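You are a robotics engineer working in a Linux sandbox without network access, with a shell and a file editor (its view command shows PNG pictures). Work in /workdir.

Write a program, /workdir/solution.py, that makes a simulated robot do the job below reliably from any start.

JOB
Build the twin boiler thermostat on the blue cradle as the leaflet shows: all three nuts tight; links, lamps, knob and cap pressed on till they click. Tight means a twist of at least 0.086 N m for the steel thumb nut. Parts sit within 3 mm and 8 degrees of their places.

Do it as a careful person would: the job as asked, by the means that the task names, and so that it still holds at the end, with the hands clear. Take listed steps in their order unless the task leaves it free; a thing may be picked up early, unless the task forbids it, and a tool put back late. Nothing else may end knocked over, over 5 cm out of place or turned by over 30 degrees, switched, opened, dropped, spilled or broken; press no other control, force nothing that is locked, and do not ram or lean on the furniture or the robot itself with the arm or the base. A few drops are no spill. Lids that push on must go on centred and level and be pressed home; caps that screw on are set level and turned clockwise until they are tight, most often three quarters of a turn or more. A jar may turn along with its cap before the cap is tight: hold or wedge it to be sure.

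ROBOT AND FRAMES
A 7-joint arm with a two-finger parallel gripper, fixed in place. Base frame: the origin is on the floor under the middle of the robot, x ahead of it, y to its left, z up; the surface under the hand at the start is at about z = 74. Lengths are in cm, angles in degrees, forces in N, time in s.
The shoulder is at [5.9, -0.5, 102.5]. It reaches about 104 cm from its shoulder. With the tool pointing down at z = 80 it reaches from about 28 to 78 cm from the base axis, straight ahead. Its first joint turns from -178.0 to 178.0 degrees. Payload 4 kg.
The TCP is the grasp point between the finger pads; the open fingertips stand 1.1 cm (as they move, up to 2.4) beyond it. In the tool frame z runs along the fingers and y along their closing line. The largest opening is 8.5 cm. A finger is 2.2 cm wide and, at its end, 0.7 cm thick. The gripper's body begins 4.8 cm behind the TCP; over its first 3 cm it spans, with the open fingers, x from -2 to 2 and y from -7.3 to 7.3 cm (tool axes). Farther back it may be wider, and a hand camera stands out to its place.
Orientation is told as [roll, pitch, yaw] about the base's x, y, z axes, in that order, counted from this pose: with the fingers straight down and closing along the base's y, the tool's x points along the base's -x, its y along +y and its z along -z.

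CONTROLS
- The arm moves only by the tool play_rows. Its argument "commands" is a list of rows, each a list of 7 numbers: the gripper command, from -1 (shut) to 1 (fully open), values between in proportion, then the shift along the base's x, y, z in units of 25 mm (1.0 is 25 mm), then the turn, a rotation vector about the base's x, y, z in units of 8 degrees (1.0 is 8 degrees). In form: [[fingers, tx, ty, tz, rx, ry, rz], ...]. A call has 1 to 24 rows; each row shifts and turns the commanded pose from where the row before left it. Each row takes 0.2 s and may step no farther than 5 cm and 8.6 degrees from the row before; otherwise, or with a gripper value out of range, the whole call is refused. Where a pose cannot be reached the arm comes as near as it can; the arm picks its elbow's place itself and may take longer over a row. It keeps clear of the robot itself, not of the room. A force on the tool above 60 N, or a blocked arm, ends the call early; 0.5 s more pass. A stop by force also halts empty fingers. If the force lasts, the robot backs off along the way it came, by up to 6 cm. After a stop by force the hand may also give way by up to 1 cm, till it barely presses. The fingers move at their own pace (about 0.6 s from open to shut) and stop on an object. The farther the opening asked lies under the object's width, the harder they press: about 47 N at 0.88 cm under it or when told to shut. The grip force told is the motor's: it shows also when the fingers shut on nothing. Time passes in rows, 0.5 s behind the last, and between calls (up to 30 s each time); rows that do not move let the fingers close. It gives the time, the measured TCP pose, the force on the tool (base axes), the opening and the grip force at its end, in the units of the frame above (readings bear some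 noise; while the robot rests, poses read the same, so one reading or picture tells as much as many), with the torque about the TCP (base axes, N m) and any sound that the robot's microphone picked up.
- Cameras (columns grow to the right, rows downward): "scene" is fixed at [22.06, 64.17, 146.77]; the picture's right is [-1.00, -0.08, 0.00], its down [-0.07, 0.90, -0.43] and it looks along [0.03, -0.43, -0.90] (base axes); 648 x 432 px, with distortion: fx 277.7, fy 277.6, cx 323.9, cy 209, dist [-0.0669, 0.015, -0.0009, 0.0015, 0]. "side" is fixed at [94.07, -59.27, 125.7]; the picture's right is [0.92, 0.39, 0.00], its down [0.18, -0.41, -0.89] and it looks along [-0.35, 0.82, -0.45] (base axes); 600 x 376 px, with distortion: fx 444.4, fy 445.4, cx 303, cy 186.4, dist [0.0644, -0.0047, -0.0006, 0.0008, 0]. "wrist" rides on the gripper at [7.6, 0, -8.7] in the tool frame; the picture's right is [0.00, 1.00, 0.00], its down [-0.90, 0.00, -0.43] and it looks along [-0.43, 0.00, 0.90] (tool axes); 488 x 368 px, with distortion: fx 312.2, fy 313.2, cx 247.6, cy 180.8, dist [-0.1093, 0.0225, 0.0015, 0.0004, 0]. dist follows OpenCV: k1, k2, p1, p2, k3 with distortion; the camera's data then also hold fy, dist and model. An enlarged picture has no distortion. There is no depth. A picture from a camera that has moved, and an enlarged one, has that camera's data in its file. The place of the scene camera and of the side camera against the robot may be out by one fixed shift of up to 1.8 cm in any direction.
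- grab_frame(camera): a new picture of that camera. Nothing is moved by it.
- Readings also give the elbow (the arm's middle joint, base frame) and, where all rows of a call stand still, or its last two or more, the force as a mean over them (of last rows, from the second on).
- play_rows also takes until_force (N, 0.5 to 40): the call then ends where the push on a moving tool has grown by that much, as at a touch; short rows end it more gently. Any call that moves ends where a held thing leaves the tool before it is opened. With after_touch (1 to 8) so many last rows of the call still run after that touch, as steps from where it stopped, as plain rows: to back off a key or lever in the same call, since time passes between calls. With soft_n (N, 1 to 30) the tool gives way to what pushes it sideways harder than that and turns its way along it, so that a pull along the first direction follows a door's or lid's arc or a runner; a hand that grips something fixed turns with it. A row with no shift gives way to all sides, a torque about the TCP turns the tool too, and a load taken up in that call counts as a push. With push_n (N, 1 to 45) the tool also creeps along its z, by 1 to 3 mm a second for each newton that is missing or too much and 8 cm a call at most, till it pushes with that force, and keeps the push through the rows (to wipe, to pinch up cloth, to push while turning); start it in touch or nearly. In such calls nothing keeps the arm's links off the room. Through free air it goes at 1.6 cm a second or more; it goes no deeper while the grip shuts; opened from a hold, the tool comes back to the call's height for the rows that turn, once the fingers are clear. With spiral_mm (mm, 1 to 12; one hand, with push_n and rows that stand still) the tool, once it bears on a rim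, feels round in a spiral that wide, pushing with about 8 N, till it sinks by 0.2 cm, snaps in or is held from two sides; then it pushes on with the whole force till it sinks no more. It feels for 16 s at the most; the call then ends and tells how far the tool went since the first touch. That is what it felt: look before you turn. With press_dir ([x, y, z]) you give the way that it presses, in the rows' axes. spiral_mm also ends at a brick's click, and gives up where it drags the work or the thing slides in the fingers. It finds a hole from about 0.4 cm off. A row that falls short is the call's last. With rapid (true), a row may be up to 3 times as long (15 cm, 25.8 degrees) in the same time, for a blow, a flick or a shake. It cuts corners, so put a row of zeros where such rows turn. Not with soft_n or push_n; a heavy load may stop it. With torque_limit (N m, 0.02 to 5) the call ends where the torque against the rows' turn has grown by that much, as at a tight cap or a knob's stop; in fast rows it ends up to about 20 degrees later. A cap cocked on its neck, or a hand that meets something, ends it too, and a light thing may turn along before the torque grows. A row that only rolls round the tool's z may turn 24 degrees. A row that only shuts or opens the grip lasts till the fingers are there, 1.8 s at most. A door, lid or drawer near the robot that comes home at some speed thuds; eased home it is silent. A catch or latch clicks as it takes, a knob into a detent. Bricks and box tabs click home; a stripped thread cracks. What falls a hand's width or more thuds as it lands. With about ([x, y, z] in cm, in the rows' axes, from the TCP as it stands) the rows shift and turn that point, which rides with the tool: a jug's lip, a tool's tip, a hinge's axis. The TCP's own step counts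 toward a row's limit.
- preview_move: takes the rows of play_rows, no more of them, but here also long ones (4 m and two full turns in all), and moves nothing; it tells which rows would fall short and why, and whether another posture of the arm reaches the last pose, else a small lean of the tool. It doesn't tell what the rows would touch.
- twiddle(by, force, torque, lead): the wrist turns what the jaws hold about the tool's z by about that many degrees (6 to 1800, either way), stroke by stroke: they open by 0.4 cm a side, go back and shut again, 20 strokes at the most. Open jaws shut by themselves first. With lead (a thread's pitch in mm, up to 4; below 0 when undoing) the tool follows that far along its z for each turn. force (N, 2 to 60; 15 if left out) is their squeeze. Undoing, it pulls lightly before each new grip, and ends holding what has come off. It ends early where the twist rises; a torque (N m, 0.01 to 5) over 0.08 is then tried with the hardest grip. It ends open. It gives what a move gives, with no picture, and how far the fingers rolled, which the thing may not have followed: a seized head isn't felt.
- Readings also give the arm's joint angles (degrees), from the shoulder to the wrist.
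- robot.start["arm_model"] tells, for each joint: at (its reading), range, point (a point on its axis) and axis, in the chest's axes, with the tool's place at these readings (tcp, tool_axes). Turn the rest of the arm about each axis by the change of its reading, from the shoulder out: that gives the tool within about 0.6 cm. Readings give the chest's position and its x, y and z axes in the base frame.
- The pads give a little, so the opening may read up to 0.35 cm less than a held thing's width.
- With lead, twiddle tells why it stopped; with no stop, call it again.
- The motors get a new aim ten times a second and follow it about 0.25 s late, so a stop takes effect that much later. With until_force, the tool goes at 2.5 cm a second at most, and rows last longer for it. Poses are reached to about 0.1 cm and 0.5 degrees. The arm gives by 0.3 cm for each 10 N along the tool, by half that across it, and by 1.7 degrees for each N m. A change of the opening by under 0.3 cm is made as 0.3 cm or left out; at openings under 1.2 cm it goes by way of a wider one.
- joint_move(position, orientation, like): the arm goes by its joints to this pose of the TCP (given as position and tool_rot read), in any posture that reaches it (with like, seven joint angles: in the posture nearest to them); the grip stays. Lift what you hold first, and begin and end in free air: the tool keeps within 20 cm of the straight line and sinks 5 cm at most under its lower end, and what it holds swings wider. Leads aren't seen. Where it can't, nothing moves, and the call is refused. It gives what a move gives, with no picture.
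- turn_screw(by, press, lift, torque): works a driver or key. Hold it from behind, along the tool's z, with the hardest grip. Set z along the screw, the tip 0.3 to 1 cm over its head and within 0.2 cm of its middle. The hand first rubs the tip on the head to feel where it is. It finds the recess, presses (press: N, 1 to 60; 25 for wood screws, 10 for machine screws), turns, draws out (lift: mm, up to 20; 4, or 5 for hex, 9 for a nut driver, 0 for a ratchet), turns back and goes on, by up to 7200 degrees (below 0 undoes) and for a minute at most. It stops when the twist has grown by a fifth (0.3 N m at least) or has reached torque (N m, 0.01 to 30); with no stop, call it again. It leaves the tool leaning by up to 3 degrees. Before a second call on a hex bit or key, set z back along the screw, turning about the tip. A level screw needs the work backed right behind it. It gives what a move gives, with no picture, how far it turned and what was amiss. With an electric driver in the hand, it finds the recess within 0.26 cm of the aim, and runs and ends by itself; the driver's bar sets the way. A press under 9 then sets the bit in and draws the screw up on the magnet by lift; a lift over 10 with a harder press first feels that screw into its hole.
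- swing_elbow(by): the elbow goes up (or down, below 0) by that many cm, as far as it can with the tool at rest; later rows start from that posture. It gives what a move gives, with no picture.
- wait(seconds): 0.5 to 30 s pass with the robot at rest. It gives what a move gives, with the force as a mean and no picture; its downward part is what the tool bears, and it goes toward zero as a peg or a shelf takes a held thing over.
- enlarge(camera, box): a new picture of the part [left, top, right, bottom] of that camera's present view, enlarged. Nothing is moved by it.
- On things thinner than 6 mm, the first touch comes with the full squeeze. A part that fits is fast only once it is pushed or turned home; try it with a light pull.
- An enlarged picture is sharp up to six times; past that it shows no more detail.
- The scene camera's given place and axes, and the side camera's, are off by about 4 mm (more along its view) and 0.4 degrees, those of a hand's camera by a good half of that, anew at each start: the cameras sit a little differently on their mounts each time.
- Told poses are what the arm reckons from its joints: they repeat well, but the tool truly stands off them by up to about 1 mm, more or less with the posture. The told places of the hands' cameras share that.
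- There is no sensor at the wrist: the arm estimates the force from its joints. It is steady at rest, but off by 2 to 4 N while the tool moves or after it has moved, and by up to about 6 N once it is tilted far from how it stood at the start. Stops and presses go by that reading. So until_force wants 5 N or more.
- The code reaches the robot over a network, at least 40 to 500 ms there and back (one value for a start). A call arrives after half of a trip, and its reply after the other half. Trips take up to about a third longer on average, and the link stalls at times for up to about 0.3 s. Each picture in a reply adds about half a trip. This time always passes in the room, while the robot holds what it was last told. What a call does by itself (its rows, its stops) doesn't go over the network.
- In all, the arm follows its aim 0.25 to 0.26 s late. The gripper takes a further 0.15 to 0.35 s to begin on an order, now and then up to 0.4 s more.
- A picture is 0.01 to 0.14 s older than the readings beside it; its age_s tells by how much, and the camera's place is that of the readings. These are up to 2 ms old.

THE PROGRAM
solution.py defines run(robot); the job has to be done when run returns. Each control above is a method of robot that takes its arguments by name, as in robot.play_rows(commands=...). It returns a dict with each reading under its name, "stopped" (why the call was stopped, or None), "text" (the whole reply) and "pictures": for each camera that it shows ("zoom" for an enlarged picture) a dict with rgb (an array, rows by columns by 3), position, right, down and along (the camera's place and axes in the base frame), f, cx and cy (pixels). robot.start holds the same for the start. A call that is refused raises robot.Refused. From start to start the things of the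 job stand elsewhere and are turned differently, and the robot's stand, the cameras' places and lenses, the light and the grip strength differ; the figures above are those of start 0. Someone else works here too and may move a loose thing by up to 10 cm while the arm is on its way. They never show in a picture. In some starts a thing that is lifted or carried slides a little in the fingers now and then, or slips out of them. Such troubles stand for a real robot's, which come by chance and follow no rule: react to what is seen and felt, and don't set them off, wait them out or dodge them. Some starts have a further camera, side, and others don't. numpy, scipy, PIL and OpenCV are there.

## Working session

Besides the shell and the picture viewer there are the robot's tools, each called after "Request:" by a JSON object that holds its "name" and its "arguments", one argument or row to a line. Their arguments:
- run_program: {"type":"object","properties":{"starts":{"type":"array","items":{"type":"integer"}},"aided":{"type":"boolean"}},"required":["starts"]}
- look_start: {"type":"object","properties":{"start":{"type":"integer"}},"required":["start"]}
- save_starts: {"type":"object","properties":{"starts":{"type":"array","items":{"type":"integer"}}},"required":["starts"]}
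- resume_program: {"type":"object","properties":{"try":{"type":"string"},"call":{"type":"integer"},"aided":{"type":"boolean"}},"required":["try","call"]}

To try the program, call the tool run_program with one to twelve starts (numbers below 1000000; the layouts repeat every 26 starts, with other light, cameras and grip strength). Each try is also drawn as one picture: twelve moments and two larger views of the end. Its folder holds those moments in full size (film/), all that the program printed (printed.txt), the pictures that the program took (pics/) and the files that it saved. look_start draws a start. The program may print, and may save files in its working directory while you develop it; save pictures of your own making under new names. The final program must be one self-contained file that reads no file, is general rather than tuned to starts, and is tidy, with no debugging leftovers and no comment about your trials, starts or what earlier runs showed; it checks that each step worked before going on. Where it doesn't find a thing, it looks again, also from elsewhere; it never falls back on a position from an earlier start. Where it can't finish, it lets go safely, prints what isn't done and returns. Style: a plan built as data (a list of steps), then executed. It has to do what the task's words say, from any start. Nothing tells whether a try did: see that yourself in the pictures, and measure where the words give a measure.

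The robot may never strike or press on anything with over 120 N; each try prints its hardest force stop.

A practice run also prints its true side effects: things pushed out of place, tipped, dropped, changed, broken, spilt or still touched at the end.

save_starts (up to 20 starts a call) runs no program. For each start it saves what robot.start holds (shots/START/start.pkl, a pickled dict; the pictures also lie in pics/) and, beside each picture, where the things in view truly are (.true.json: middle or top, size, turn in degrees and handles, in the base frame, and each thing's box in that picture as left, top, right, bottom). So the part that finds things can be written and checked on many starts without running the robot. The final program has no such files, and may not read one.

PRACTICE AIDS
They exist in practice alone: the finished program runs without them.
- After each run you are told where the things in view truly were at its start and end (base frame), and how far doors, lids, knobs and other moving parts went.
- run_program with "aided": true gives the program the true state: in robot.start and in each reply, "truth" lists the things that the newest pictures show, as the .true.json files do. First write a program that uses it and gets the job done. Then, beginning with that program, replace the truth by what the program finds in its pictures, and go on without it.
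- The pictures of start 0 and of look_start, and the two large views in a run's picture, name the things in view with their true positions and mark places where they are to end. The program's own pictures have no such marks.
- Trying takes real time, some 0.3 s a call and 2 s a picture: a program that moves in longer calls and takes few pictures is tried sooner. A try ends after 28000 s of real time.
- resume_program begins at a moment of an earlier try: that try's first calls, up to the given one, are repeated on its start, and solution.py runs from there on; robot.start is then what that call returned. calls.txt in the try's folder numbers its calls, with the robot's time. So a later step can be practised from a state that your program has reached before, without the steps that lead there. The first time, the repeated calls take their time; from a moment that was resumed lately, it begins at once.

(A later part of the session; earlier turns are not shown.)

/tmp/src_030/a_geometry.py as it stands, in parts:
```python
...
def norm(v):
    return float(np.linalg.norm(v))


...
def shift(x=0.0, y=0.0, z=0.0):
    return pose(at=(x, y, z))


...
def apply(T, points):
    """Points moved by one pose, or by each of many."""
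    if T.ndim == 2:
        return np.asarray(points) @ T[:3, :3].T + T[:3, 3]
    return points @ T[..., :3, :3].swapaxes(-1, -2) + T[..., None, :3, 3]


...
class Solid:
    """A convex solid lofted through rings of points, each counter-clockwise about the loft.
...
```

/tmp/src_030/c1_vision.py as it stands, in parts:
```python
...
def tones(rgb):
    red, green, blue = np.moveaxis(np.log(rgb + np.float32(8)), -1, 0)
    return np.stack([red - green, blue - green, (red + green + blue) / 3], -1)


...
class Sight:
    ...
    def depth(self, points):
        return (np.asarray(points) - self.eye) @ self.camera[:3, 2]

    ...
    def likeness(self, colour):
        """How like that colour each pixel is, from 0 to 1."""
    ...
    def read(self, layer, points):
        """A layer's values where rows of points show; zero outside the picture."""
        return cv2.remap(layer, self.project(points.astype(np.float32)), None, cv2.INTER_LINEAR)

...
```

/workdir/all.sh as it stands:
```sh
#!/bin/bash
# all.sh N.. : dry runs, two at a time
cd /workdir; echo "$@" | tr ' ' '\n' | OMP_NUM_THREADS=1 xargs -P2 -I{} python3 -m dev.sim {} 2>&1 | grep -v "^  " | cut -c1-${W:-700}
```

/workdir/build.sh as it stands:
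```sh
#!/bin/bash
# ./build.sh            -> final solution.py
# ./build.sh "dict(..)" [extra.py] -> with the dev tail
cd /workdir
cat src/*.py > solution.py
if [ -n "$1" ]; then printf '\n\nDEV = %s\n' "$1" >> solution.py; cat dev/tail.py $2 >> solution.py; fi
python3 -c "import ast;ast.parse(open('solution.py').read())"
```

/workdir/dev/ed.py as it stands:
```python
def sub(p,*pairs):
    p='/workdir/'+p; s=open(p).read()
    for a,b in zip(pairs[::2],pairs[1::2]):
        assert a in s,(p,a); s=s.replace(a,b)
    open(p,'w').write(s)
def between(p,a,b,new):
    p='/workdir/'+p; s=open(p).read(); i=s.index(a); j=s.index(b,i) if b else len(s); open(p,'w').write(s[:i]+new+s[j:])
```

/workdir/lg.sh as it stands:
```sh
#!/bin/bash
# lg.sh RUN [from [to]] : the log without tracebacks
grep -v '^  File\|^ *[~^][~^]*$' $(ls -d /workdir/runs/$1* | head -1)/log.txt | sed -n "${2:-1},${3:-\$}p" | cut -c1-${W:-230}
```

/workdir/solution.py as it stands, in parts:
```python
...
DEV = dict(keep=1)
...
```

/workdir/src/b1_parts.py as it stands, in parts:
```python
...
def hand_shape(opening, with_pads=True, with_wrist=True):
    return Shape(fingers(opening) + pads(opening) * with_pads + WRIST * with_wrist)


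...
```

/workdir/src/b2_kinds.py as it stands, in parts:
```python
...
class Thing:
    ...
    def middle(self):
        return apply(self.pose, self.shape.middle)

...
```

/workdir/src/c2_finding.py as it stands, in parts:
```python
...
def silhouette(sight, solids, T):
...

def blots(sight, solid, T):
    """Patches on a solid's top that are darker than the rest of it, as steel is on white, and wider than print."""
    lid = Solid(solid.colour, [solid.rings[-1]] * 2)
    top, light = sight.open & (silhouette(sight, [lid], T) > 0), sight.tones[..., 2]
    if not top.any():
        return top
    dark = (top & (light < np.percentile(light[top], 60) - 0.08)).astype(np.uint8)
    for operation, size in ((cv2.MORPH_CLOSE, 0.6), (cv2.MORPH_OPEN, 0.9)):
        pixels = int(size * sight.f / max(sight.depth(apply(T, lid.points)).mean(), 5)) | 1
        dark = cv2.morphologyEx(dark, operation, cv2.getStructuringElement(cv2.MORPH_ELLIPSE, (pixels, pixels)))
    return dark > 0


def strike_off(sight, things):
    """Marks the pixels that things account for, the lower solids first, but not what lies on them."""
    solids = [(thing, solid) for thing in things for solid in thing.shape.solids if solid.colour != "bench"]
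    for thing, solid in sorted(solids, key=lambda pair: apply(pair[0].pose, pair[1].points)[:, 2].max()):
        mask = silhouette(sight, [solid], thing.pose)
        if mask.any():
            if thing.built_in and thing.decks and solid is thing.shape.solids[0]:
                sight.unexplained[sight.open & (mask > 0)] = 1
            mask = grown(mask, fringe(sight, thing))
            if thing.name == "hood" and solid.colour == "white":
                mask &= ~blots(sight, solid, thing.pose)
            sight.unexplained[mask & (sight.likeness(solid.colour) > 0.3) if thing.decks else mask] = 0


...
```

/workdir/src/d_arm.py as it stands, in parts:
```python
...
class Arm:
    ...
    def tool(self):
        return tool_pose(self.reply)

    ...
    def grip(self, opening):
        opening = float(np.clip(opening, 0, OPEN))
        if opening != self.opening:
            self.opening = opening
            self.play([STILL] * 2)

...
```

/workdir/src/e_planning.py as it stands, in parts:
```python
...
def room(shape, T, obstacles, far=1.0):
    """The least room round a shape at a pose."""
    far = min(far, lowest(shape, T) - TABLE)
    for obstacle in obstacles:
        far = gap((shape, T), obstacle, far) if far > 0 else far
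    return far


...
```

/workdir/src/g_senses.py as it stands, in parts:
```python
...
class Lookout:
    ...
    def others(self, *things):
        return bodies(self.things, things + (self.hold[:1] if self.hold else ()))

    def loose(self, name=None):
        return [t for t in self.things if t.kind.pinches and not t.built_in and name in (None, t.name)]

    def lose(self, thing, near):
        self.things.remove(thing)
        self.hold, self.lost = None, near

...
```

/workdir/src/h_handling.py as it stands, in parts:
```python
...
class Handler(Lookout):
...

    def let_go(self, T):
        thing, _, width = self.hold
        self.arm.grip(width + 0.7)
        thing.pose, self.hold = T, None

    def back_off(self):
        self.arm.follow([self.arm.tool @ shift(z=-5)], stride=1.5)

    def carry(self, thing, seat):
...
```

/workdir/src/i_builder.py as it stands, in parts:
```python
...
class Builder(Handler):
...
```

View /workdir/v.png

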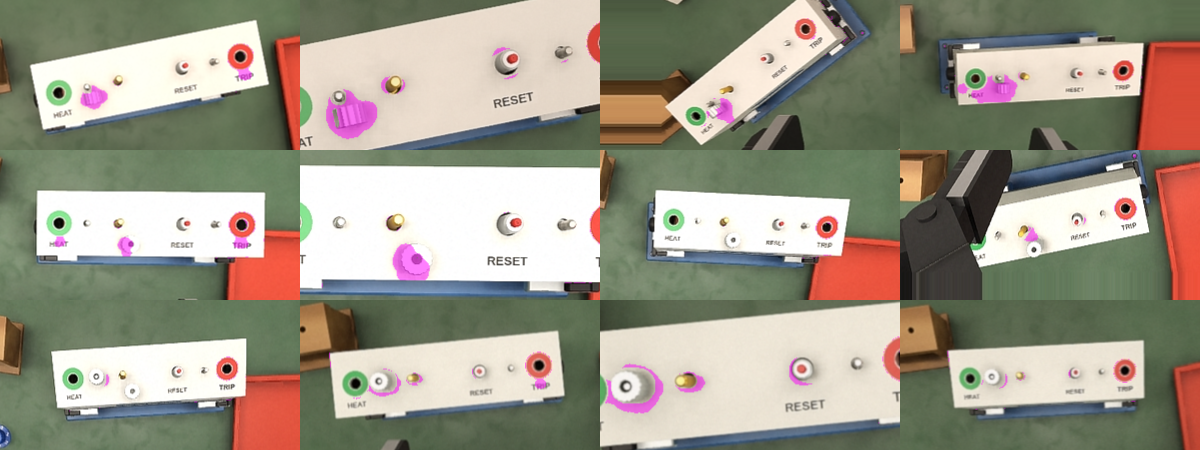

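```bash
cd /workdir && python3 - <<'E'
exec(open('/workdir/dev/ed.py').read())
between('src/c2_finding.py','def blots(','def strike_off(','''def steel_on_top(sight, solid, T):
    """Grey patches on a white solid's top that are darker than the rest of it, and wider than print."""
    lid = Solid(solid.colour, [solid.rings[-1]] * 2)
    top, light = sight.open & (silhouette(sight, [lid], T) > 0), sight.tones[..., 2]
    if not top.any():
        return top
    grey = np.uint8(top & (light < np.percentile(light[top], 60) - 0.08) & (sight.likeness("steel") > 0.3))
    for operation, size in ((cv2.MORPH_CLOSE, 0.6), (cv2.MORPH_OPEN, 0.9)):
        pixels = int(size * sight.f / max(sight.depth(apply(T, lid.points)).mean(), 5)) | 1
        grey = cv2.morphologyEx(grey, operation, cv2.getStructuringElement(cv2.MORPH_ELLIPSE, (pixels, pixels)))
    return grey > 0


''')
sub('src/c2_finding.py','blots(','steel_on_top(')
sub('src/h_handling.py','''    def let_go(self, T):
        thing, _, width = self.hold
        self.arm.grip(width + 0.7)
        thing.pose, self.hold = T, None
''','''    def let_go(self, T):
        """Opens the fingers, wide where there is room, so that they do not brush the thing as they leave."""
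        (thing, _, width), others = self.hold, self.others()
        way = [self.arm.tool @ shift(z=-back) for back in (0, 1.5, 4)]
        roomy = [spare for spare in (1.6, 1.1) if all(room(hand_shape(width + spare), P, others) > 0.3 for P in way)]
        self.arm.grip(width + max(roomy, default=0.7))
        thing.pose, self.hold = T, None
''')
E
./build.sh "dict(keep=1)"; L="037_start39/stock390 037_start39/stock418 034_start33/stock676 034_start33/stock704 034_start33/stock802 034_start31/stock670"; for s in $L; do echo $s; python3 -m dev.stock_t $s nut | tail -1; done; grep -n "def hand_shape" -B32 -A8 src/b1_parts.py | sed -n 1,60p; cat res.sh; sed -n 1,200p dev/sim.py | head -70
```

```text
037_start39/stock390
nut True 1s | 0.55 [48.1 26.9 87.5] [ 1. -0.  0.] | 0.53 [48.1 26.9 87.1] [ 1. -0.  0.] | 0.44 [47.5 27.3 87.6] [ 1.  0. -0.] | 0.42 [47.8 26.9 87.4] [-0.2  0.2  1. ]
037_start39/stock418
nut True 4s | 0.44 [48.1 26.6 87.6] [ 1. -0. -0.] | 0.42 [48.1 26.8 87.9] [1. 0. 0.] | 0.37 [45.3 28.2 87.4] [ 1. -0.  0.] | 0.37 [47.9 26.7 87.5] [ 0. -0.  1.]
034_start33/stock676
nut True 0s | 0.63 [49.8 38.3 87.2] [-0.  0.  1.] | 0.38 [49.6 38.5 87.6] [ 1. -0.  0.] | 0.38 [49.6 38.5 87.7] [ 1.  0. -0.] | 0.37 [56.8 31.6 87.8] [ 1. -0. -0.]
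034_start33/stock704
nut True 4s | 0.53 [49.8 38.4 87.3] [ 0.  0. -1.] | 0.48 [49.8 38.4 87.3] [-0.  0.  1.] | 0.48 [49.7 38.3 87.4] [0. 0. 1.] | 0.47 [49.7 38.2 87.2] [ 0.1 -0.4 -0.9]
034_start33/stock802
nut True 4s | 0.58 [49.8 38.5 87.3] [0. 0. 1.] | 0.52 [49.7 38.6 87.2] [-0.1  0.2  1. ] | 0.48 [49.6 38.4 88. ] [1. 0. 0.] | 0.40 [49.8 38.5 87.5] [0.9 0.1 0.4]
034_start31/stock670
nut True 0s | 0.05 [44.6 45.8 87.3] [-0. -0.  1.] | 0.04 [44.5 45.9 87.1] [-0.1 -0.   1. ]
13-
14-def fingertip(opening):
15-    """How far the fingertips stand beyond the TCP."""
16-    return np.sqrt(5.75 ** 2 - (opening / 2 - 0.57) ** 2) - 3.37
17-
18-
19-def pads(opening):
20-    tip = fingertip(opening)
21-    arc = [(0.61 + 0.49 * np.cos(a), tip - 0.49 + 0.49 * np.sin(a)) for a in np.radians(range(0, 91, 30))]
22-    face = [(-1.1, tip - 3.75)] + [(-x, z) for x, z in arc] + arc[::-1] + [(1.1, tip - 3.75)]
23-    pad = Solid("dark", [[(x, opening / 2 + y, z) for x, z in face] for y in (0.02, 0.68)])
24-    return [pad, pad.placed(turn(Z, 180))]
25-
26-
27-def fingers(opening):
28-    """The fingers behind their pads, and the palm."""
29-    tip, gap = fingertip(opening), opening / 2
30-    crank = np.radians(33.3) - np.arcsin((gap - 0.57) / 5.75)
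31-    knee, knee_z = 3.76 + 3.17 * np.cos(crank), 3.17 * np.sin(crank) - 8.39
32-    finger = [loft("black", [(tip - 4.9, 1.1, (gap + 0.2, gap + 3.1)), (tip - 0.65, 0.75, (gap + 0.6, gap + 1.3))]),
33-              loft("black", [(-9.5, 1.95, (0.7, knee - 0.5)), (knee_z, 1.95, (0.7, knee)),
34-                             (tip - 3.9, 1.45, (gap + 0.15, gap + 2.7))])]
35-    palm = loft("black", [(-10.4, 1.95, 4.2), (-7.2, 1.95, 4.2), (-4.85, 1.9, 1.8)])
36-    return finger + [s.placed(turn(Z, 180)) for s in finger] + [palm]
37-
38-
39-WRIST = [rod("black", [(4.5, -35), (4.5, -14), (4.0, -10.2)], sides=10),
40-         block("black", (-5.4, -2.9), 1.7, (-12.3, -8.4)), block("white", (0, 8), 4.6, (-17.2, -13.4)),
41-         loft("black", [(-13.0, (3, 8), 1.0), (-10.3, (6.2, 10.0), 2.4), (-8.2, (7.7, 8.9), 2.4)])]
42-
43-
44-@functools.lru_cache(maxsize=None)
45:def hand_shape(opening, with_pads=True, with_wrist=True):
46-    return Shape(fingers(opening) + pads(opening) * with_pads + WRIST * with_wrist)
47-
48-
49-def cradle_shape():
50-    solids = [block("blue", 12.02, 4.04, (0, 0.8), 0.12)]
51-    for s in BOTH:
52-        solids += [block("blue", (8.0 * s, 9.25 * s), 3.0, (0.7, 5.48)),
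53-                   block("white", (6.68 * s, 10.87 * s), 3.55, (5.43, 6.2))]
#!/bin/bash
# res.sh RUN K STOP [extra.py] : build for resuming RUN before step K; prints the call to resume from
R=$(ls -d /workdir/runs/$1* | head -1)
/workdir/build.sh "dict(stop=$3,keep=1,state='$R/state_$2.pkl',first=$2)" $4
echo $(basename $R) $(grep "^STATE $2 " $R/log.txt)
"""Kinematic dry run of the whole plan on a stored layout: python3 -m dev.sim N.. [from=K to=K]"""
from dev.sv import *
OPT=dict(a.split('=') for a in sys.argv[1:] if '=' in a)
class Fake:
    Refused=RuntimeError
    def __init__(s):
        s.start=pickle.load(open('/workdir/shots/2/start.pkl','rb')); s.T=tool_pose(s.start); s.w=8.5; s.t=0; s.notes=[]; s.stop=0; s.start['joint angles']=[0]*7
    def reply(s):
        return dict(position=s.T[:3,3].copy(),tool_rot=Rotation.from_matrix((s.T@inv(DOWN))[:3,:3]).as_euler('xyz',degrees=True),width=s.w,stopped=None,text='snap two sides rose to the torque',wrist_force=[0,0,0],t=s.t,**{'joint angles':[0]*7})
    def play_rows(s,commands,**k):
        b=s.b
        for r in commands:
            r=np.array(r); s.T=moved(spun(s.T,8*r[4:],s.T[:3,3]),2.5*r[1:4]); w=(r[0]+1)*4.25; s.t+=.2
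            s.w=max(w,s.stop)
            span,a=posture(s.T)
            if span>73.3 or span<28 or a[3]>117 or abs(a[4])>172 or abs(a[2])>160: s.notes.append('LIMIT %.1f %s'%(span,a.round()))
            m=min([gap((hand_shape(round(s.w,1)),s.T),o,.1) for o in b.others()]+[lowest(hand_shape(round(s.w,1)),s.T)-TABLE]) if not s.quiet else 1
            if m<-.12: s.notes.append('HIT %.2f %s at %s'%(m,[t.name for t in b.things[1:] if gap((hand_shape(round(s.w,1)),s.T),(t.shape,t.pose))<-.1],s.T[:3,3].round()))
        return s.reply()
    def joint_move(s,**k): return s.reply()
    twiddle=joint_move
class Dry(Builder):
    def note(s,*a): s.arm.robot.notes.append(' '.join(map(str,a)))
    def survey(s,aside=0): pass
    def line_up(s,t,seat): g,w=Builder.line_up(s,t,seat); s.arm.robot.stop=w; return g,w
    def let_go(s,T): s.arm.robot.stop=0; Builder.let_go(s,T)
    def relocate(s,t): return True
    def examine(s,t): s.look_down(t.middle,24+.5*t.shape.radius); t.examined=True
    def measure_hold(s): pass
    def measure_holder(s,h,L,least): return [s.travel(T) for T in L]
    def inspect(s,t,*a): pass
    def insert(s,T,stroke,proud): s.arm.follow([T@s.hold.grip]); s.arm.clicked=True
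    def take(s,t,seat):
        s.arm.robot.quiet=False; Builder.take(s,t,seat); s.note('%s(w%.1f t%.0f)'%('take' if t.name==s.part else 'MOVE '+t.name,s.hold.width,angle(s.arm.tool[:3,2],-Z)))
    def drag(s,t):
        at=t.middle; P=t.pose; t0=time.time(); s.arm.drag=lambda by:(setattr(s.arm.robot,'quiet',True),s.arm.follow([M@moved(s.arm.aim,-1.2*Z) for M in by]),s.arm.follow([moved(s.arm.aim,3*Z)]),by[-1])[-1]; s.arm.shove=lambda tool,M:(s.note('PUSH'),M)[-1]
        Builder.drag(s,t); s.arm.robot.quiet=False; s.note('DRAG',t.name,at.round(),(t.middle-at).round(),'r%.0f t%.0f %.0fs'%(turn_between(P,t.pose)[2],angle(s.arm.tool[:3,2],-Z),time.time()-t0))
def setup(n):
    r=Fake(); r.quiet=False; b=r.b=Dry(r); b.things=[Thing(*x) for x in pickle.load(open(f'/workdir/dev/lay/{n}.pkl','rb'))]
    for t in b.things: t.examined=t.pose[2,2]>.9
    return r,b
def play(r,b,ks):
    out=[]
    for k in ks:
        step=PLAN[k]; b.part=step.part; r.notes=[]; t=time.time(); ok=False
        for attempt in range(3):
            try: b.do(step,attempt); ok=True; break
            except Trouble as e: r.notes.append('TROUBLE '+str(e))
        N=[x for i,x in enumerate(r.notes) if not i or x[:4]!=r.notes[i-1][:4] or x[:4] in('take','MOVE','DRAG')]
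        if len(N)>1 or not ok or time.time()-t>20 or 'all' in OPT: out.append('%s: %s%s'%(step.label,' '.join(N),' [%.0fs]'%(time.time()-t) if time.time()-t>20 else ''))
        if not ok: out.append('FAILED'); pickle.dump(([(t.name,t.pose,t.built_in) for t in b.things],k),open('/tmp/fail.pkl','wb')); break
    return out
if __name__=='__main__':
    for n in [int(a) for a in sys.argv[1:] if '=' not in a]:
        r,b=setup(n); t=time.time(); out=play(r,b,range(int(OPT.get('to',20))))
        print('==',n,'%.0fs'%(time.time()-t),' | '.join(out),flush=True)
```

```bash
cd /workdir && cat > dev/x_lose.py <<'E'
_init2 = Builder.__init__
def init2(self, robot):
    live = dict(robot.start); _init2(self, robot)
    self.arm.reply = live; self.arm.aim, self.arm.opening = self.arm.tool, live['width']
    name, at = DEV['lose']
    self.lose(min(self.loose(name), key=lambda t: norm(t.middle[:2] - at)), self.arm.tool[:3, 3])
Builder.__init__ = init2
E
./build.sh "dict(stop=17,keep=1,state='/workdir/runs/037_start39/state_14.pkl',first=14,lose=('nut',[63.9,-7.7]))" dev/x_lose.py; sed -n 376,380p runs/037_start39/calls.txt | cut -c1-150; ./all.sh 21 3
```

```text
376 780.9 s play_rows
377 782.8 s play_rows
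378 784.2 s play_rows
379 784.3 s enlarge
380 784.5 s enlarge
== 21 37s hood: DRAG hood [96. 17. 77.] [  3. -19.   0.] r-57 t50 3s take(w5.8 t45)
== 3 43s back plate: MOVE sleeve(w1.7 t0) take(w5.8 t0) | control thermostat: take(w3.4 t29) take(w4.2 t0)
```

Request:
{"name": "resume_program", "arguments": {
  "try": "037_start39",
  "call": 378
}}

```text
start 39: the program ran to its end; ended at 1447 s after 244 calls; force stops 0; side effects: none; picture: runs/038_start39/film.png
truly, at the start (base frame, cm): back plate middle [14.4, 47.4, 77.7], turned 151.0 degrees; brass immersion sleeve middle [55.5, 34.3, 77.0], turned -154.0 degrees; brass immersion sleeve middle [29.5, 45.1, 77.0], turned 6.0 degrees; control thermostat middle [35.1, 30.4, 75.7], turned -83.0 degrees; safety limiter middle [45.7, 51.8, 76.1], turned 63.0 degrees; clamp bar middle [48.8, 60.1, 74.4], turned 170.0 degrees; terminal block middle [67.2, 5.1, 75.7], turned -47.0 degrees; cable gland middle [74.6, -2.7, 75.4], turned -47.0 degrees; terminal block middle [70.6, 1.4, 75.7], turned -47.0 degrees; cable gland middle [78.3, -6.7, 75.4], turned -47.0 degrees; housing hood middle [65.1, 25.1, 76.8], turned -39.0 degrees; link plug middle [62.5, 0.6, 75.1], turned -47.0 degrees; link plug middle [65.9, -3.0, 75.1], turned -47.0 degrees; steel thumb nut middle [60.1, -3.7, 74.9], turned -47.0 degrees; steel thumb nut middle [63.9, -7.7, 74.9], turned -47.0 degrees; steel thumb nut middle [67.6, -11.7, 74.9], turned -47.0 degrees
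truly, at the end (base frame, cm): back plate middle [52.3, 24.1, 83.9], turned 135.0 degrees; brass immersion sleeve middle [50.3, 26.2, 79.0], turned -106.0 degrees; brass immersion sleeve middle [54.4, 22.1, 79.0], turned 75.0 degrees; control thermostat middle [50.3, 26.2, 82.6], turned -45.0 degrees; safety limiter middle [54.4, 22.2, 82.5], turned 135.0 degrees; clamp bar middle [52.3, 24.2, 85.1], turned 135.0 degrees; terminal block middle [47.0, 29.5, 82.5], turned 135.0 degrees; cable gland middle [45.3, 31.2, 82.2], turned 135.0 degrees; terminal block middle [57.6, 18.9, 82.5], turned -45.0 degrees; cable gland middle [59.3, 17.2, 82.2], turned -45.0 degrees; housing hood middle [52.3, 24.2, 84.0], turned -45.0 degrees; link plug middle [47.0, 29.5, 83.8], turned -45.0 degrees; link plug middle [57.6, 18.9, 83.8], turned -45.0 degrees; steel thumb nut middle [52.3, 24.1, 86.0], turned -150.0 degrees; steel thumb nut middle [48.3, 28.1, 87.3], turned -122.0 degrees; steel thumb nut middle [56.4, 20.1, 87.3], turned -175.0 degrees
left nut: the nut seems to be upside down
left nut: the nut could not be turned the right way
real 2392 s, calls 607
```

```bash
cd /workdir && W=150 ./lg.sh 038 | grep -v '^ *#[0-9]* play [0-9]*  t' | sed "s/^ *//; s/ e \[[^]]*\]//; s/  */ /g" | grep -v '^f[0-9]' | cut -c1-130 | head -90
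```

```text
STATE 14 call 363
> do left nut (924s)
> look_round (924s)
find nut (True,) [0.52, 0.47, 0.43] [48.06 26.89 87.51] [ 1. -0. -0.01]
stock: dropped [] missing []
> examine nut (932s)
find nut (True,) [0.51, 0.44, 0.42] [48.04 26.85 87.57] [1. 0.01 0.03]
> carry nut (940s)
> take nut (940s)
> examine nut (946s)
find nut (True,) [0.5, 0.46, 0.41] [48.03 26.85 87.55] [1. 0.01 0.03]
> make_room nut (956s)
> drag nut (956s)
#384 play 11 {'until_force': 7} t856 [47.89, 27.08, 90.67] F [0.1, 1.1, 1.9] w 0.0 39.3 j3 -0 stopped in row 11: TOUCH
#385 play 2 {'push_n': 8, 'press_dir': [0, 0, -1]} t857 [47.9, 27.08, 90.66] F [-0.7, 0.2, 6.2] w 0.0 38.5 j3 -0 
#386 play 10 {'push_n': 8, 'press_dir': [0, 0, -1]} t860 [45.41, 22.77, 89.21] F [1.5, 2.2, 1.5] w 0.0 39.3 j3 -0 
> examine nut (1428s)
find nut (True,) [0.55, 0.54, 0.49] [47.01 26.27 87.23] [-0. 0. -1.]
#396 play 6 {'until_force': 9} t875 [46.99, 26.23, 89.56] F [1.9, 2.5, 0.1] w 2.57 0.0 j3 -8 
> bring (1447s)
> put left nut (1455s)
#404 play 13 {'until_force': 7} t886 [48.31, 28.24, 90.33] F [-1.1, 0.9, 0.5] w 1.49 37.9 j3 4 stopped in row 7: TOUCH
= lower 0.79
#405 play 3 {'push_n': 12, 'spiral_mm': 2.0, 'press_dir': [0, 0, -1]} t890 [48.19, 28.13, 89.52] F [0.2, 2.2, 1.9] w 1.49 38.0 j3 
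#406 play 4 {'until_force': 7} t892 [48.19, 28.14, 89.52] F [0.4, 1.6, 2.5] w 1.49 37.7 j3 4 stopped in row 4: TOUCH
= lower -0.02
= gone_astray 0.0
! put the nut seems to be upside down
! do the nut seems to be upside down
> do left nut (1480s)
> carry nut (1480s)
> bring (1480s)
#414 play 7 {'until_force': 7} t909 [19.97, 49.95, 76.73] F [1.0, 2.0, 0.7] w 1.49 37.9 j3 -35 stopped in row 6: TOUCH
= lower 0.12
> take nut (1502s)
#421 play 6 {'until_force': 9} t925 [18.61, 50.8, 76.14] F [0.8, 0.4, 1.4] w 2.59 0.1 j3 19 
> bring (1515s)
#429 play 7 {'until_force': 7} t940 [18.59, 51.14, 76.66] F [-1.8, -0.3, 2.9] w 1.61 42.6 j3 -26 stopped in row 4: TOUCH
= lower 0.42
> take nut (1532s)
> examine nut (1539s)
find nut (True,) [0.69, 0.69, 0.6] [20.01 50.18 74.7 ] [1. 0. 0.01]
> examine nut (1552s)
find nut (True,) [0.69, 0.68, 0.68] [20.02 50.17 74.68] [ 1. -0. 0.]
#450 play 5 {'until_force': 9} t985 [20.11, 50.33, 76.67] F [0.9, 0.3, -0.5] w 2.64 0.1 j3 12 
> bring (1571s)
#457 play 7 {'until_force': 7} t994 [16.05, 53.99, 76.69] F [0.2, 0.4, 0.7] w 1.49 34.9 j3 13 stopped in row 6: TOUCH
= lower 0.13
> take nut (1582s)
#464 play 5 {'until_force': 9} t1010 [17.4, 52.92, 76.48] F [0.5, 1.3, 3.1] w 2.57 0.0 j3 -55 
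> bring (1596s)
#472 play 7 {'until_force': 7} t1024 [18.82, 51.17, 76.51] F [1.6, -1.0, 2.9] w 1.49 38.1 j3 -16 stopped in row 5: TOUCH
= lower 0.33
! carry the nut could not be turned the right way
! do the nut could not be turned the right way
> do left nut (1613s)
> carry nut (1613s)
> take nut (1613s)
#478 play 6 {'until_force': 9} t1034 [20.09, 49.96, 76.66] F [-0.5, 2.2, 0.7] w 2.57 0.0 j3 -23 
> bring (1622s)
> put left nut (1635s)
#487 play 12 {'until_force': 7} t1049 [48.27, 28.25, 90.28] F [-1.0, 1.5, 2.3] w 1.56 43.6 j3 -0 stopped in row 7: TOUCH
= lower 0.73
#488 play 3 {'push_n': 12, 'spiral_mm': 2.0, 'press_dir': [0, 0, -1]} t1066 [48.07, 28.05, 89.9] F [0.5, 6.6, 6.8] w 1.51 41.6 j3 
#490 play 7 {'until_force': 7} t1068 [48.06, 28.06, 89.9] F [0.4, 3.0, 1.0] w 1.51 41.7 j3 -0 stopped in row 4: TOUCH
= lower 0.35
= gone_astray 0.0
= put 0.32
> screw nut (1719s)
#518 twid 0 {'by': 40.0, 'force': 15, 'torque': 0.12, 'lead': 0.8} t1182 [48.29, 28.2, 89.56] F [-0.6, 3.0, -0.7] w 2.47 0.1 j3 
#523 twid 0 {'by': 40.0, 'force': 15, 'torque': 0.12, 'lead': 0.8} t1201 [48.19, 28.24, 89.54] F [1.2, 1.1, 1.9] w 2.47 0.0 j3 -24
#528 twid 0 {'by': 40.0, 'force': 15, 'torque': 0.12, 'lead': 0.8} t1225 [48.25, 28.18, 89.58] F [0.6, 1.4, 0.4] w 2.47 0.1 j3 -
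STATE 15 call 530
> do right nut (1984s)
> carry nut (1984s)
> take nut (1984s)
#535 play 5 {'until_force': 9} t1239 [67.95, -11.51, 76.78] F [0.6, 1.0, 0.6] w 2.57 0.1 j3 -5 
> bring (1997s)
> put right nut (2009s)
#543 play 12 {'until_force': 7} t1251 [56.99, 20.23, 90.02] F [-0.4, 0.9, 1.4] w 1.49 37.8 j3 1 stopped in row 9: TOUCH
= lower 0.4
= put 0.09
> screw nut (2029s)
#569 twid 0 {'by': 40.0, 'force': 15, 'torque': 0.12, 'lead': 0.8} t1352 [56.33, 20.14, 89.53] F [0.4, 1.4, -0.3] w 2.47 0.1 j3 18
#574 twid 0 {'by': 40.0, 'force': 15, 'torque': 0.12, 'lead': 0.8} t1371 [56.28, 20.11, 89.54] F [-0.2, 1.6, -0.6] w 2.47 0.1 j3 1
#579 twid 0 {'by': 40.0, 'force': 15, 'torque': 0.12, 'lead': 0.8} t1390 [56.34, 20.13, 89.57] F [0.1, 1.9, 1.5] w 2.47 0.0 j3 1
#584 twid 0 {'by': 40.0, 'force': 15, 'torque': 0.12, 'lead': 0.8} t1415 [56.3, 20.12, 89.56] F [-0.2, 2.2, 0.6] w 2.45 0.1 j3 8 f
STATE 16 call 586
> do green lamp (2344s)
> carry green lamp (2344s)
```

```bash
cd /workdir && sed -n 125,441p src/e_planning.py; awk 'length>120 {print FILENAME":"FNR": "length}' src/*.py
```

```text
    """The shifts that lift a thing to where nothing is over it, or None if it is shut in."""
    if holders(thing, things):
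        return [(depth_in(thing, things) + 1.5) * thing.pose[:3, 2] * np.sign(thing.pose[2, 2])]
    movers = [(thing.shape, thing.pose)] + ([] if tool is None else [(hand_shape(width), tool)])
    pairs = [(shape, T, other, gap((shape, T), other)) for shape, T in movers
             for other in bodies(things, [thing]) if gap((shape, moved(T, 3 * Z)), other, 6) < 6]
    asides = [apply(turn(Z, bearing), [far, 0, lift])
              for far, lift, bearing in [(0, 0.5, 0), *itertools.product((1, 2, 3.5), (0.5, 1.5), range(0, 360, 45))]]
    for most, aside in itertools.product((0.5, 0.05), asides):
        if all(gap((shape, moved(T, by)), other) > min(now - 0.1 + 0.15 * max(norm(by) - 1, 0), most)
               for by in [aside * [k, k, 1] for k in (1, 0.5, 0)] + [aside + rise * Z for rise in (3, 2, 1, 0.5, 4, 5, 6)]
               for shape, T, other, now in pairs):
            return [aside[2] * Z, aside, aside + Z]
    return None


class Place(namedtuple("Place", "spot stroke lean holder sweep drop toll", defaults=[None, None, 0, 0.0, 0.0])):
    """Where to put a thing: on the bench or on a holder.

    The stroke is how far above its spot the thing starts to meet what is there, and it may fall
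    by the drop. The tool may lean by so much, and must be free to turn the thing by the sweep.
    """

    @property
    def pose(self):
        return self.holder.pose @ self.spot if self.holder else self.spot


def stations(thing, things):
    """Free places on the bench and in the rack where a thing can be let go."""
    name, shape, others = thing.name, thing.shape, bodies(things, [thing])

    def toll(T):
        return sum(2.0 * same_side_up(name, T, before) + 4.0 * (distance(T, before) < 3 and angle(T[:3, 2], before[:3, 2]) < 20)
                   for before in thing.put_down)

    grid = np.array([(x, y, TABLE + 0.15) for x in range(-20, 90, 2) for y in range(-30, 90, 2)], float)
    free = np.min([s.distance(apply(inv(T), grid)) for s, T in others] + [inland(grid, things) - 6], axis=0)
    worth = (np.minimum(free, shape.radius + 6) - 0.12 * np.abs(np.linalg.norm((grid - SHOULDER)[:, :2], axis=1) - 56)
             - 0.03 * np.linalg.norm(grid - thing.middle, axis=1))
    grid = grid[np.argsort(-worth)]
    places = []
    for (x, y, _), rest in itertools.product(grid[spaced(grid, 5, 6 if shape.radius > 8 else 2)], rests(name)):
        period = 360 // len(twins(name)) if abs(rest.pose[2, 2]) > 0.99 else 360
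        for yaw in range(0, period, 15 if shape.radius > 8 else 30):
            T = turn(Z, yaw) @ rest.pose
            T = moved(T, [x, y, TABLE] - apply(T, shape.middle) * [1, 1, 0])
            if (min(gap((shape, T), other, 1.5) for other in others) > 1.2
                    and inland(apply(T, shape.points[::4]), things).min() > 4):
                places.append(Place(T, 0.0, drop=min(0.02 * rest.steadiness, 0.5), toll=1 + 15 / rest.steadiness + toll(T)))
    for rack in (t for t in things if t.name == "rack"):
        for x, z in RACK_HOLES.get(name, ()):
            for yaw in range(0, 360 // len(twins(name)), 90):
                spot = shift(x, 0, z) @ turn(Z, yaw)
                if room(shape, rack.pose @ shift(z=0.5) @ spot, bodies(things, [thing, rack])) > 0.3:
                    places.append(Place(spot, rack.shape.high[2] - lowest(shape, spot), holder=rack, drop=0.3, toll=toll(rack.pose @ spot)))
    return places


def alike(A, B, degrees):
    """Whether two tool poses point and close nearly alike."""
    return angle(A[:3, 2], B[:3, 2]) < degrees and abs(A[:3, 1] @ B[:3, 1]) > np.cos(np.radians(degrees))


class Prospects:
    """Where a thing can go next on its way to a seat, and what each grip is worth for that."""

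    def __init__(self, thing, things, seat, detours):
        self.thing, self.obstacles, self.grips = thing, bodies(things, [thing]), grips(thing.name)
        self.places = [seat] * bool(seat) + detours
        self.costs = np.array([self.efforts(place, place.drop, place is seat or place.holder) for place in self.places])
        self.costs = self.costs.reshape(-1, len(self.grips.costs))
        self.onward = tolls = np.array([place.toll for place in self.places])
        if seat and detours:
            taking = np.array([self.efforts(place, 0.0, True) for place in detours]) + self.grips.costs
            self.onward = np.r_[0, np.full(len(detours), np.inf)]
            for _ in range(4):
                self.onward[1:] = REGRIP + tolls[1:] + (taking + self.worth()).min(1)

    def efforts(self, place, drop, crowded):
        obstacles = self.obstacles if crowded else []
        return efforts(self.thing.name, self.grips, shift(z=drop) @ place.pose, obstacles, place.lean).min(0)

    def worth(self):
        return (self.costs + self.onward[:, None]).min(0, initial=np.inf)

    def best_place(self, grip, width, hints=None, drop=0.0):
        """The cheapest place for the thing held like this, as (cost, place, the thing's pose there).

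        The thing may be let go higher than its place allows by the drop.
        """
        name, held = self.thing.name, Grips(grip[None], np.array([width]), None)
        hints = self.onward if hints is None else hints + self.onward
        best, tries = (np.inf, None, None), 0
        for k in np.argsort(hints):
            place = self.places[k]
            if hints[k] >= best[0] or tries > 12:
                break
            above = shift(z=place.drop + drop)
            costs = efforts(name, held, above @ place.pose, [], place.lean and place.lean + 10)[:, 0] + self.onward[k]
            for twin in np.argsort(costs):
                if costs[twin] < best[0]:
                    T, tries = place.pose @ twins(name)[twin], tries + 0.25
                    tools = [above @ T @ turn(Z, -a) @ grip for a in range(0, place.sweep + 1, 50)]
                    cost = costs[twin] + max(crowding(tool, width, self.obstacles, place.stroke + 1.5) + strain(tool)
                                             for tool in tools)
                    best = min(best, (cost, place, T), key=lambda option: option[0])
        return best

    def best_grip(self, stroke, shunned=()):
        """The cheapest way to take the thing, as (cost, grip, width)."""
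        thing, held = self.thing, self.grips
        now = efforts(thing.name, held, thing.pose, self.obstacles) + held.costs
        hopes = now + self.worth()
        best, verdicts, checks = (np.inf, None, None), {}, 0
        for twin, g in zip(*np.unravel_index(np.argsort(hopes, axis=None)[:6000], hopes.shape)):
            if hopes[twin, g] >= best[0] - 0.2 or checks > (150 if np.isfinite(best[0]) else 1500):
                break
            grip, width = twins(thing.name)[twin] @ held.poses[g], held.widths[g]
            if verdicts.get(g) == np.inf or any(alike(thing.pose @ grip, T, 6 + 6 * len(shunned)) for T in shunned):
                continue
            cost, checks = now[twin, g] + crowding(thing.pose @ grip, width, self.obstacles, stroke), checks + 1
            if cost < best[0] and g not in verdicts:
                fits = gap((hand_shape(width + 0.3), grip), (thing.shape, np.eye(4))) > 0.03
                verdicts[g] = self.best_place(grip, width, self.costs[:, g])[0] if fits else np.inf
            if cost < best[0]:
                best = min(best, (cost + verdicts[g], grip, width), key=lambda option: option[0])
        return best


@functools.lru_cache(maxsize=None)
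def hand_slants(spin_step):
    """Many orientations of the tool, and what each costs."""
    angles = list(itertools.product(range(0, 71, 10), range(0, 360, 15), range(0, 360, spin_step)))
    return (np.array([turn(Z, bearing) @ turn(Y, tilt) @ DOWN @ turn(Z, spin) for tilt, bearing, spin in angles]),
            np.array([(tilt / 40) ** 2 + 0.3 * bool(spin % 180) for tilt, _, spin in angles]))


def feasible(hand, tools, pains, thing, obstacles):
    """Of tool poses at a thing, those that the arm reaches and that leave room; the easiest come first."""
    pains = pains + 2 * strain(tools) + strain(shift(z=2) @ tools)
    tools = tools[np.argsort(pains)[:np.isfinite(pains).sum()]]
    tools = tools[(tools[:, 2, :3] @ hand.points.T).min(1, initial=9) + tools[:, 2, 3] > TABLE + 0.15]
    tools = tools[~blocked(hand, tools, obstacles, 0.15)]
    return tools[~blocked(hand, tools @ shift(z=-0.4), [(thing.shape, thing.pose)], 0.05)]


def holds_on_top(thing, opening, obstacles):
    """Poses in which both fingertips bear on a thing's top, over its foot."""
    hand, shape, T = hand_shape(opening), thing.shape, thing.pose
    corners, centre = apply(T, shape.points), apply(T, mass_centre(thing.name))
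    foot = cv2.convexHull(corners[corners[:, 2] < corners[:, 2].min() + 0.45, :2].astype(np.float32))
    points = apply(T, shape.skin[0][shape.skin[1] @ T[2, :3] > 0.9])
    inside = np.array([cv2.pointPolygonTest(foot, (x, y), True) for x, y, _ in points])
    costs = 0.1 * np.linalg.norm(points - centre, axis=1) - 3 * inside.clip(None, 1 + opening / 4)
    order = [k for k in np.argsort(costs) if inside[k] > opening / 4 - 0.3]
    order = [order[i] for i in spaced(points[order], 0.2 + shape.radius / 8, 8)]
    tools, pains = [], []
    for R, pain in zip(*hand_slants(180 if opening else 45)):
        tips = apply(R, hand.points)
        tips = tips[tips[:, 2] < tips[:, 2].min() + 0.05]
        for k in order:
            if not opening or shape.distance(apply(inv(T), tips - tips.mean(0) + points[k] - 0.3 * Z)).max() < -0.2:
                tools.append(moved(R, points[k] - tips.mean(0)))
                pains.append(costs[k] + pain + 8 * abs(R[2, 1]))
    return feasible(hand, np.reshape(tools, (-1, 4, 4)), np.array(pains), thing, obstacles)


def holds_behind(thing, direction, obstacles):
    """Poses in which the shut fingertips stand behind a thing, ready to push it in a level direction."""
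    hand, (turns, costs), frame = hand_shape(0.0), hand_slants(45), np.c_[direction, np.cross(Z, direction), Z]
    body = apply(thing.pose, thing.shape.skin[0]) @ frame
    middle, floor, top = apply(thing.pose, mass_centre(thing.name)) @ frame[:, 1], body[:, 2].min(), body[:, 2].max()
    tips = apply(turns, hand.wire[hand.wire[:, 2] > fingertip(0) - 2][::2]) @ frame
    sole, tools, pains = tips[..., 2].min(1), [], []
    for rise in (0.25, min(0.62 * (top - floor), 1.5)):
        front = np.where(tips[..., 2] < sole[:, None] + top - floor - rise, tips[..., 0], -np.inf)
        lead = front > front.max(1, keepdims=True) - 0.25
        rear = body[(np.abs(body[:, 1] - middle) < 1.1) & (body[:, 2] > floor + rise), 0].min(initial=body[:, 0].max())
        for aside in (0, -0.7, 0.7):
            across = middle + aside - (tips[..., 1] * lead).sum(1) / lead.sum(1)
            tools.append(turns.copy())
            tools[-1][:, :3, 3] = np.c_[rear - 0.15 - front.max(1), across, floor + rise - sole] @ frame.T
            pains.append(costs + 0.5 * rise + abs(aside))
    tools = feasible(hand, np.concatenate(tools), np.concatenate(pains), thing, obstacles)
    return tools[~blocked(hand, tools @ shift(z=-3), [(thing.shape, thing.pose), *obstacles], 0.1)]


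def hardship(name, T, obstacles, tries=0):
    """The cost of taking a thing at a pose, by the quick test or by so many exact ones.

    Where it cannot be taken, the cost falls toward the middle of the arm's reach.
    """
    held = grips(name)
    costs = efforts(name, held, T, obstacles) + held.costs
    best = zip(*np.unravel_index(np.argsort(costs, axis=None)[:tries], costs.shape))
    exact = [costs[twin, g] + crowding(T @ twins(name)[twin] @ held.poses[g], held.widths[g], obstacles, 1.5)
             for twin, g in best if np.isfinite(costs[twin, g])]
    return min(*(exact or [costs.min()]), 30 + abs(norm(T[:3, 3] - SHOULDER) - 65) / 2)


def slides(thing, things, curls):
    """The free ways for a thing to slide, straight or turning by so many degrees a cm; each is its motions, a cm apart."""
    shape, T = thing.shape, moved(thing.pose, 0.1 * Z)
    floors = [(other, min(gap((shape, T), other), 0.5) - 0.15) for other in bodies(things, [thing])]
    for curl, bearing in itertools.product(curls, range(0, 360, 20 if any(curls) else 10)):
        way = [np.eye(4)]
        for far in range(1, 25 if any(curls) else 16):
            motion = moved(spun(np.eye(4), curl * far * Z, thing.middle), apply(turn(Z, bearing), far * X))
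            if (inland(apply(motion, thing.middle), things) < min(5, inland(thing.middle, things))
                    or any(gap((shape, motion @ T), other) < least - 0.03 * far for other, least in floors)):
                break
            way = way + [motion]
            if far in (2, 3, 5, 8, 11, 15, 19, 24):
                yield way, curl


Drag = namedtuple("Drag", "tool opening way pressing")


def best_drag(thing, things, tried):
    """How to slide a thing to where it is easier to take, but not as was tried before."""
    name, obstacles, height = thing.name, bodies(things, [thing]), np.ptp(apply(thing.pose, thing.shape.points)[:, 2])
    opening = 4.0 if thing.shape.radius > 8 and len(holds_on_top(thing, 4.0, obstacles)) else 0.0
    on_top = holds_on_top(thing, opening, obstacles)
    behind = functools.lru_cache(maxsize=None)(lambda *direction: holds_behind(thing, direction, obstacles))

    def cost(way, curl, tries=0):
        ends = [way[-1], way[int(0.75 * (len(way) - 1))]]
        been = sum(distance(T, ends[0] @ thing.pose) + norm(turn_between(T, ends[0] @ thing.pose)) / 3 < 2.5
                   for T in thing.dragged_from)
        return (max(hardship(name, M @ thing.pose, obstacles, tries) for M in ends)
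                + len(way) * (0.15 + 0.05 * abs(curl)) + 3 * been)

    def drags(way, curl):
        kinds = [(on_top, opening, True)] + [(behind(*way[1][:3, 3]), 0.0, False)] * (not curl)
        for tools, width, pressing in kinds:
            hand, motions = hand_shape(width), way[::-2] + [shift(z=3) @ M for M in (way[0], way[-1])] * pressing
            for M in motions:
                tools = tools[np.isfinite(strain(M @ tools))]
                tools = tools[~blocked(hand, M @ tools, obstacles, 0.15)]
            for tool in tools[:12]:
                if (gap((hand, moved(tool, 0.3 * pressing * Z)), (thing.shape, thing.pose)) > 0.1
                        and all(room(hand, M @ tool, obstacles) > 0.12 for M in motions)):
                    again = sum(old.pressing == pressing and distance(old.tool, tool) < 2.5
                                and 1 + (angle(old.way[1][:3, 3], way[1][:3, 3]) < 35) for old in tried)
                    doubt = height / 2 + 8 * abs(tool[2, 1]) if pressing else 1 + thing.shape.radius / 3
                    yield doubt + 2 * again, Drag(tool, width, way, pressing)
                    break

    options = [(cost(*slide), slide) for slide in slides(thing, things, (0, -1.5, 1.5, -3, 3) if opening else (0,))]
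    best = (hardship(name, thing.pose, obstacles, 10) + 8, None)
    for hope, slide in sorted(options, key=lambda option: option[0])[:90]:
        for toll, drag in drags(*slide) if hope < best[0] else ():
            best = min(best, (cost(*slide, 10) + toll, drag), key=lambda option: option[0])
    return best[1]


def wrist_path(poses):
    """Tool poses, a row apart, that take the wrist and its joints evenly through the given poses."""
    def coordinates(T):
        x, y, z = T[:3, 3] - HAND * T[:3, 2] - SHOULDER
        return np.r_[np.hypot(x, y), z, posture(T)[1]]

    path = []
    for A, B in zip(poses, poses[1:]):
        if A is B:
            continue
        a, b = coordinates(A), coordinates(B)
        count = int(max(distance(A, B) / 3, np.abs(a - b).max() / 7)) + 1
        for radius, z, *angles in np.linspace(a, b, count + 1)[1:-1]:
            R = orientation(angles)
            path.append(pose(R, SHOULDER + apply(turn(Z, angles[0]), [radius, 0, z]) + HAND * R[:, 2]))
        path.append(B)
    return path


def raised(T, height):
    """The tool pose with its TCP at least that high, drawn in and set upright as far as the arm asks."""
    T = moved(T, max(height - T[2, 3], 0) * Z)
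    for _ in range(20):
        wrist = T[:3, 3] - HAND * T[:3, 2] - SHOULDER
        beyond = norm(wrist[:2]) - np.sqrt(max(72.5 ** 2 - wrist[2] ** 2, 30 ** 2))
        near = moved(T, -max(beyond, 0) * unit(wrist * [1, 1, 0]))
        if supple(near, 0):
            break
        T = spun(T, 0.12 * swing(T[:3, 2], -Z), T[:3, 3])
    return near


def clearance(movers, obstacles, T):
    """The least room, up to 2 cm, round what goes with the tool. Movers are (shape, pose on the tool) pairs."""
    return min(room(shape, T @ on_tool, obstacles, 2.0) for shape, on_tool in movers)


def route(start, goal, movers, obstacles):
    """A clear way for the tool, as low as may be."""
    margin = functools.partial(clearance, movers, obstacles)

    def drawn_in(T, by):
        return moved(T, -by * unit((T[:3, 3] - SHOULDER) * [1, 1, 0]))

    def need(T, most):
        return min([2.0] + [min(m, most) - 0.1 + 0.15 * norm(T[:2, 3] - end[:2, 3]) for end, m in ends])

    ends = [(T, margin(T)) for T in (start, goal)]
    heights = [(h, h) for h in (0, 12, 15, 18, 21, 24, 28, 33, 40, 48)]
    if len(movers) > 1:
        heights += itertools.permutations((7, 10, 13, 16, 19, 22), 2)
    sidesteps = [moved(start, apply(turn(Z, bearing), 2 * X)) for bearing in range(0, 360, 45)]
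    for first in [start] + sorted((T for T in sidesteps if margin(T) > 0.15), key=margin, reverse=True):
        for most, inward, pair in itertools.product((2.0, 0.5, 0.15), (0, 6, 14), sorted(heights, key=sum)):
            high = [raised(T, TABLE + height) for T, height in zip((first, goal), pair)]
            path = wrist_path([start, first, high[0], *(drawn_in(T, inward) for T in high if inward), high[1], goal])
            if (most < 0.2 or all(supple(T, 4) for T in path)) and all(margin(T) >= need(T, most) for T in path):
                return path
    raise Trouble("there is no clear way for the hand")
src/b1_parts.py:158: 122
src/c1_vision.py:80: 122
src/c2_finding.py:25: 122
src/c2_finding.py:85: 121
src/c2_finding.py:164: 121
src/d_arm.py:225: 122
src/e_planning.py:135: 122
src/e_planning.py:158: 128
src/e_planning.py:174: 124
src/e_planning.py:180: 140
src/e_planning.py:327: 123
src/g_senses.py:115: 123
src/g_senses.py:116: 129
src/g_senses.py:154: 129
src/g_senses.py:207: 125
src/g_senses.py:226: 156
src/h_handling.py:123: 126
src/h_handling.py:144: 135
src/i_builder.py:88: 122
src/i_builder.py:118: 122
```

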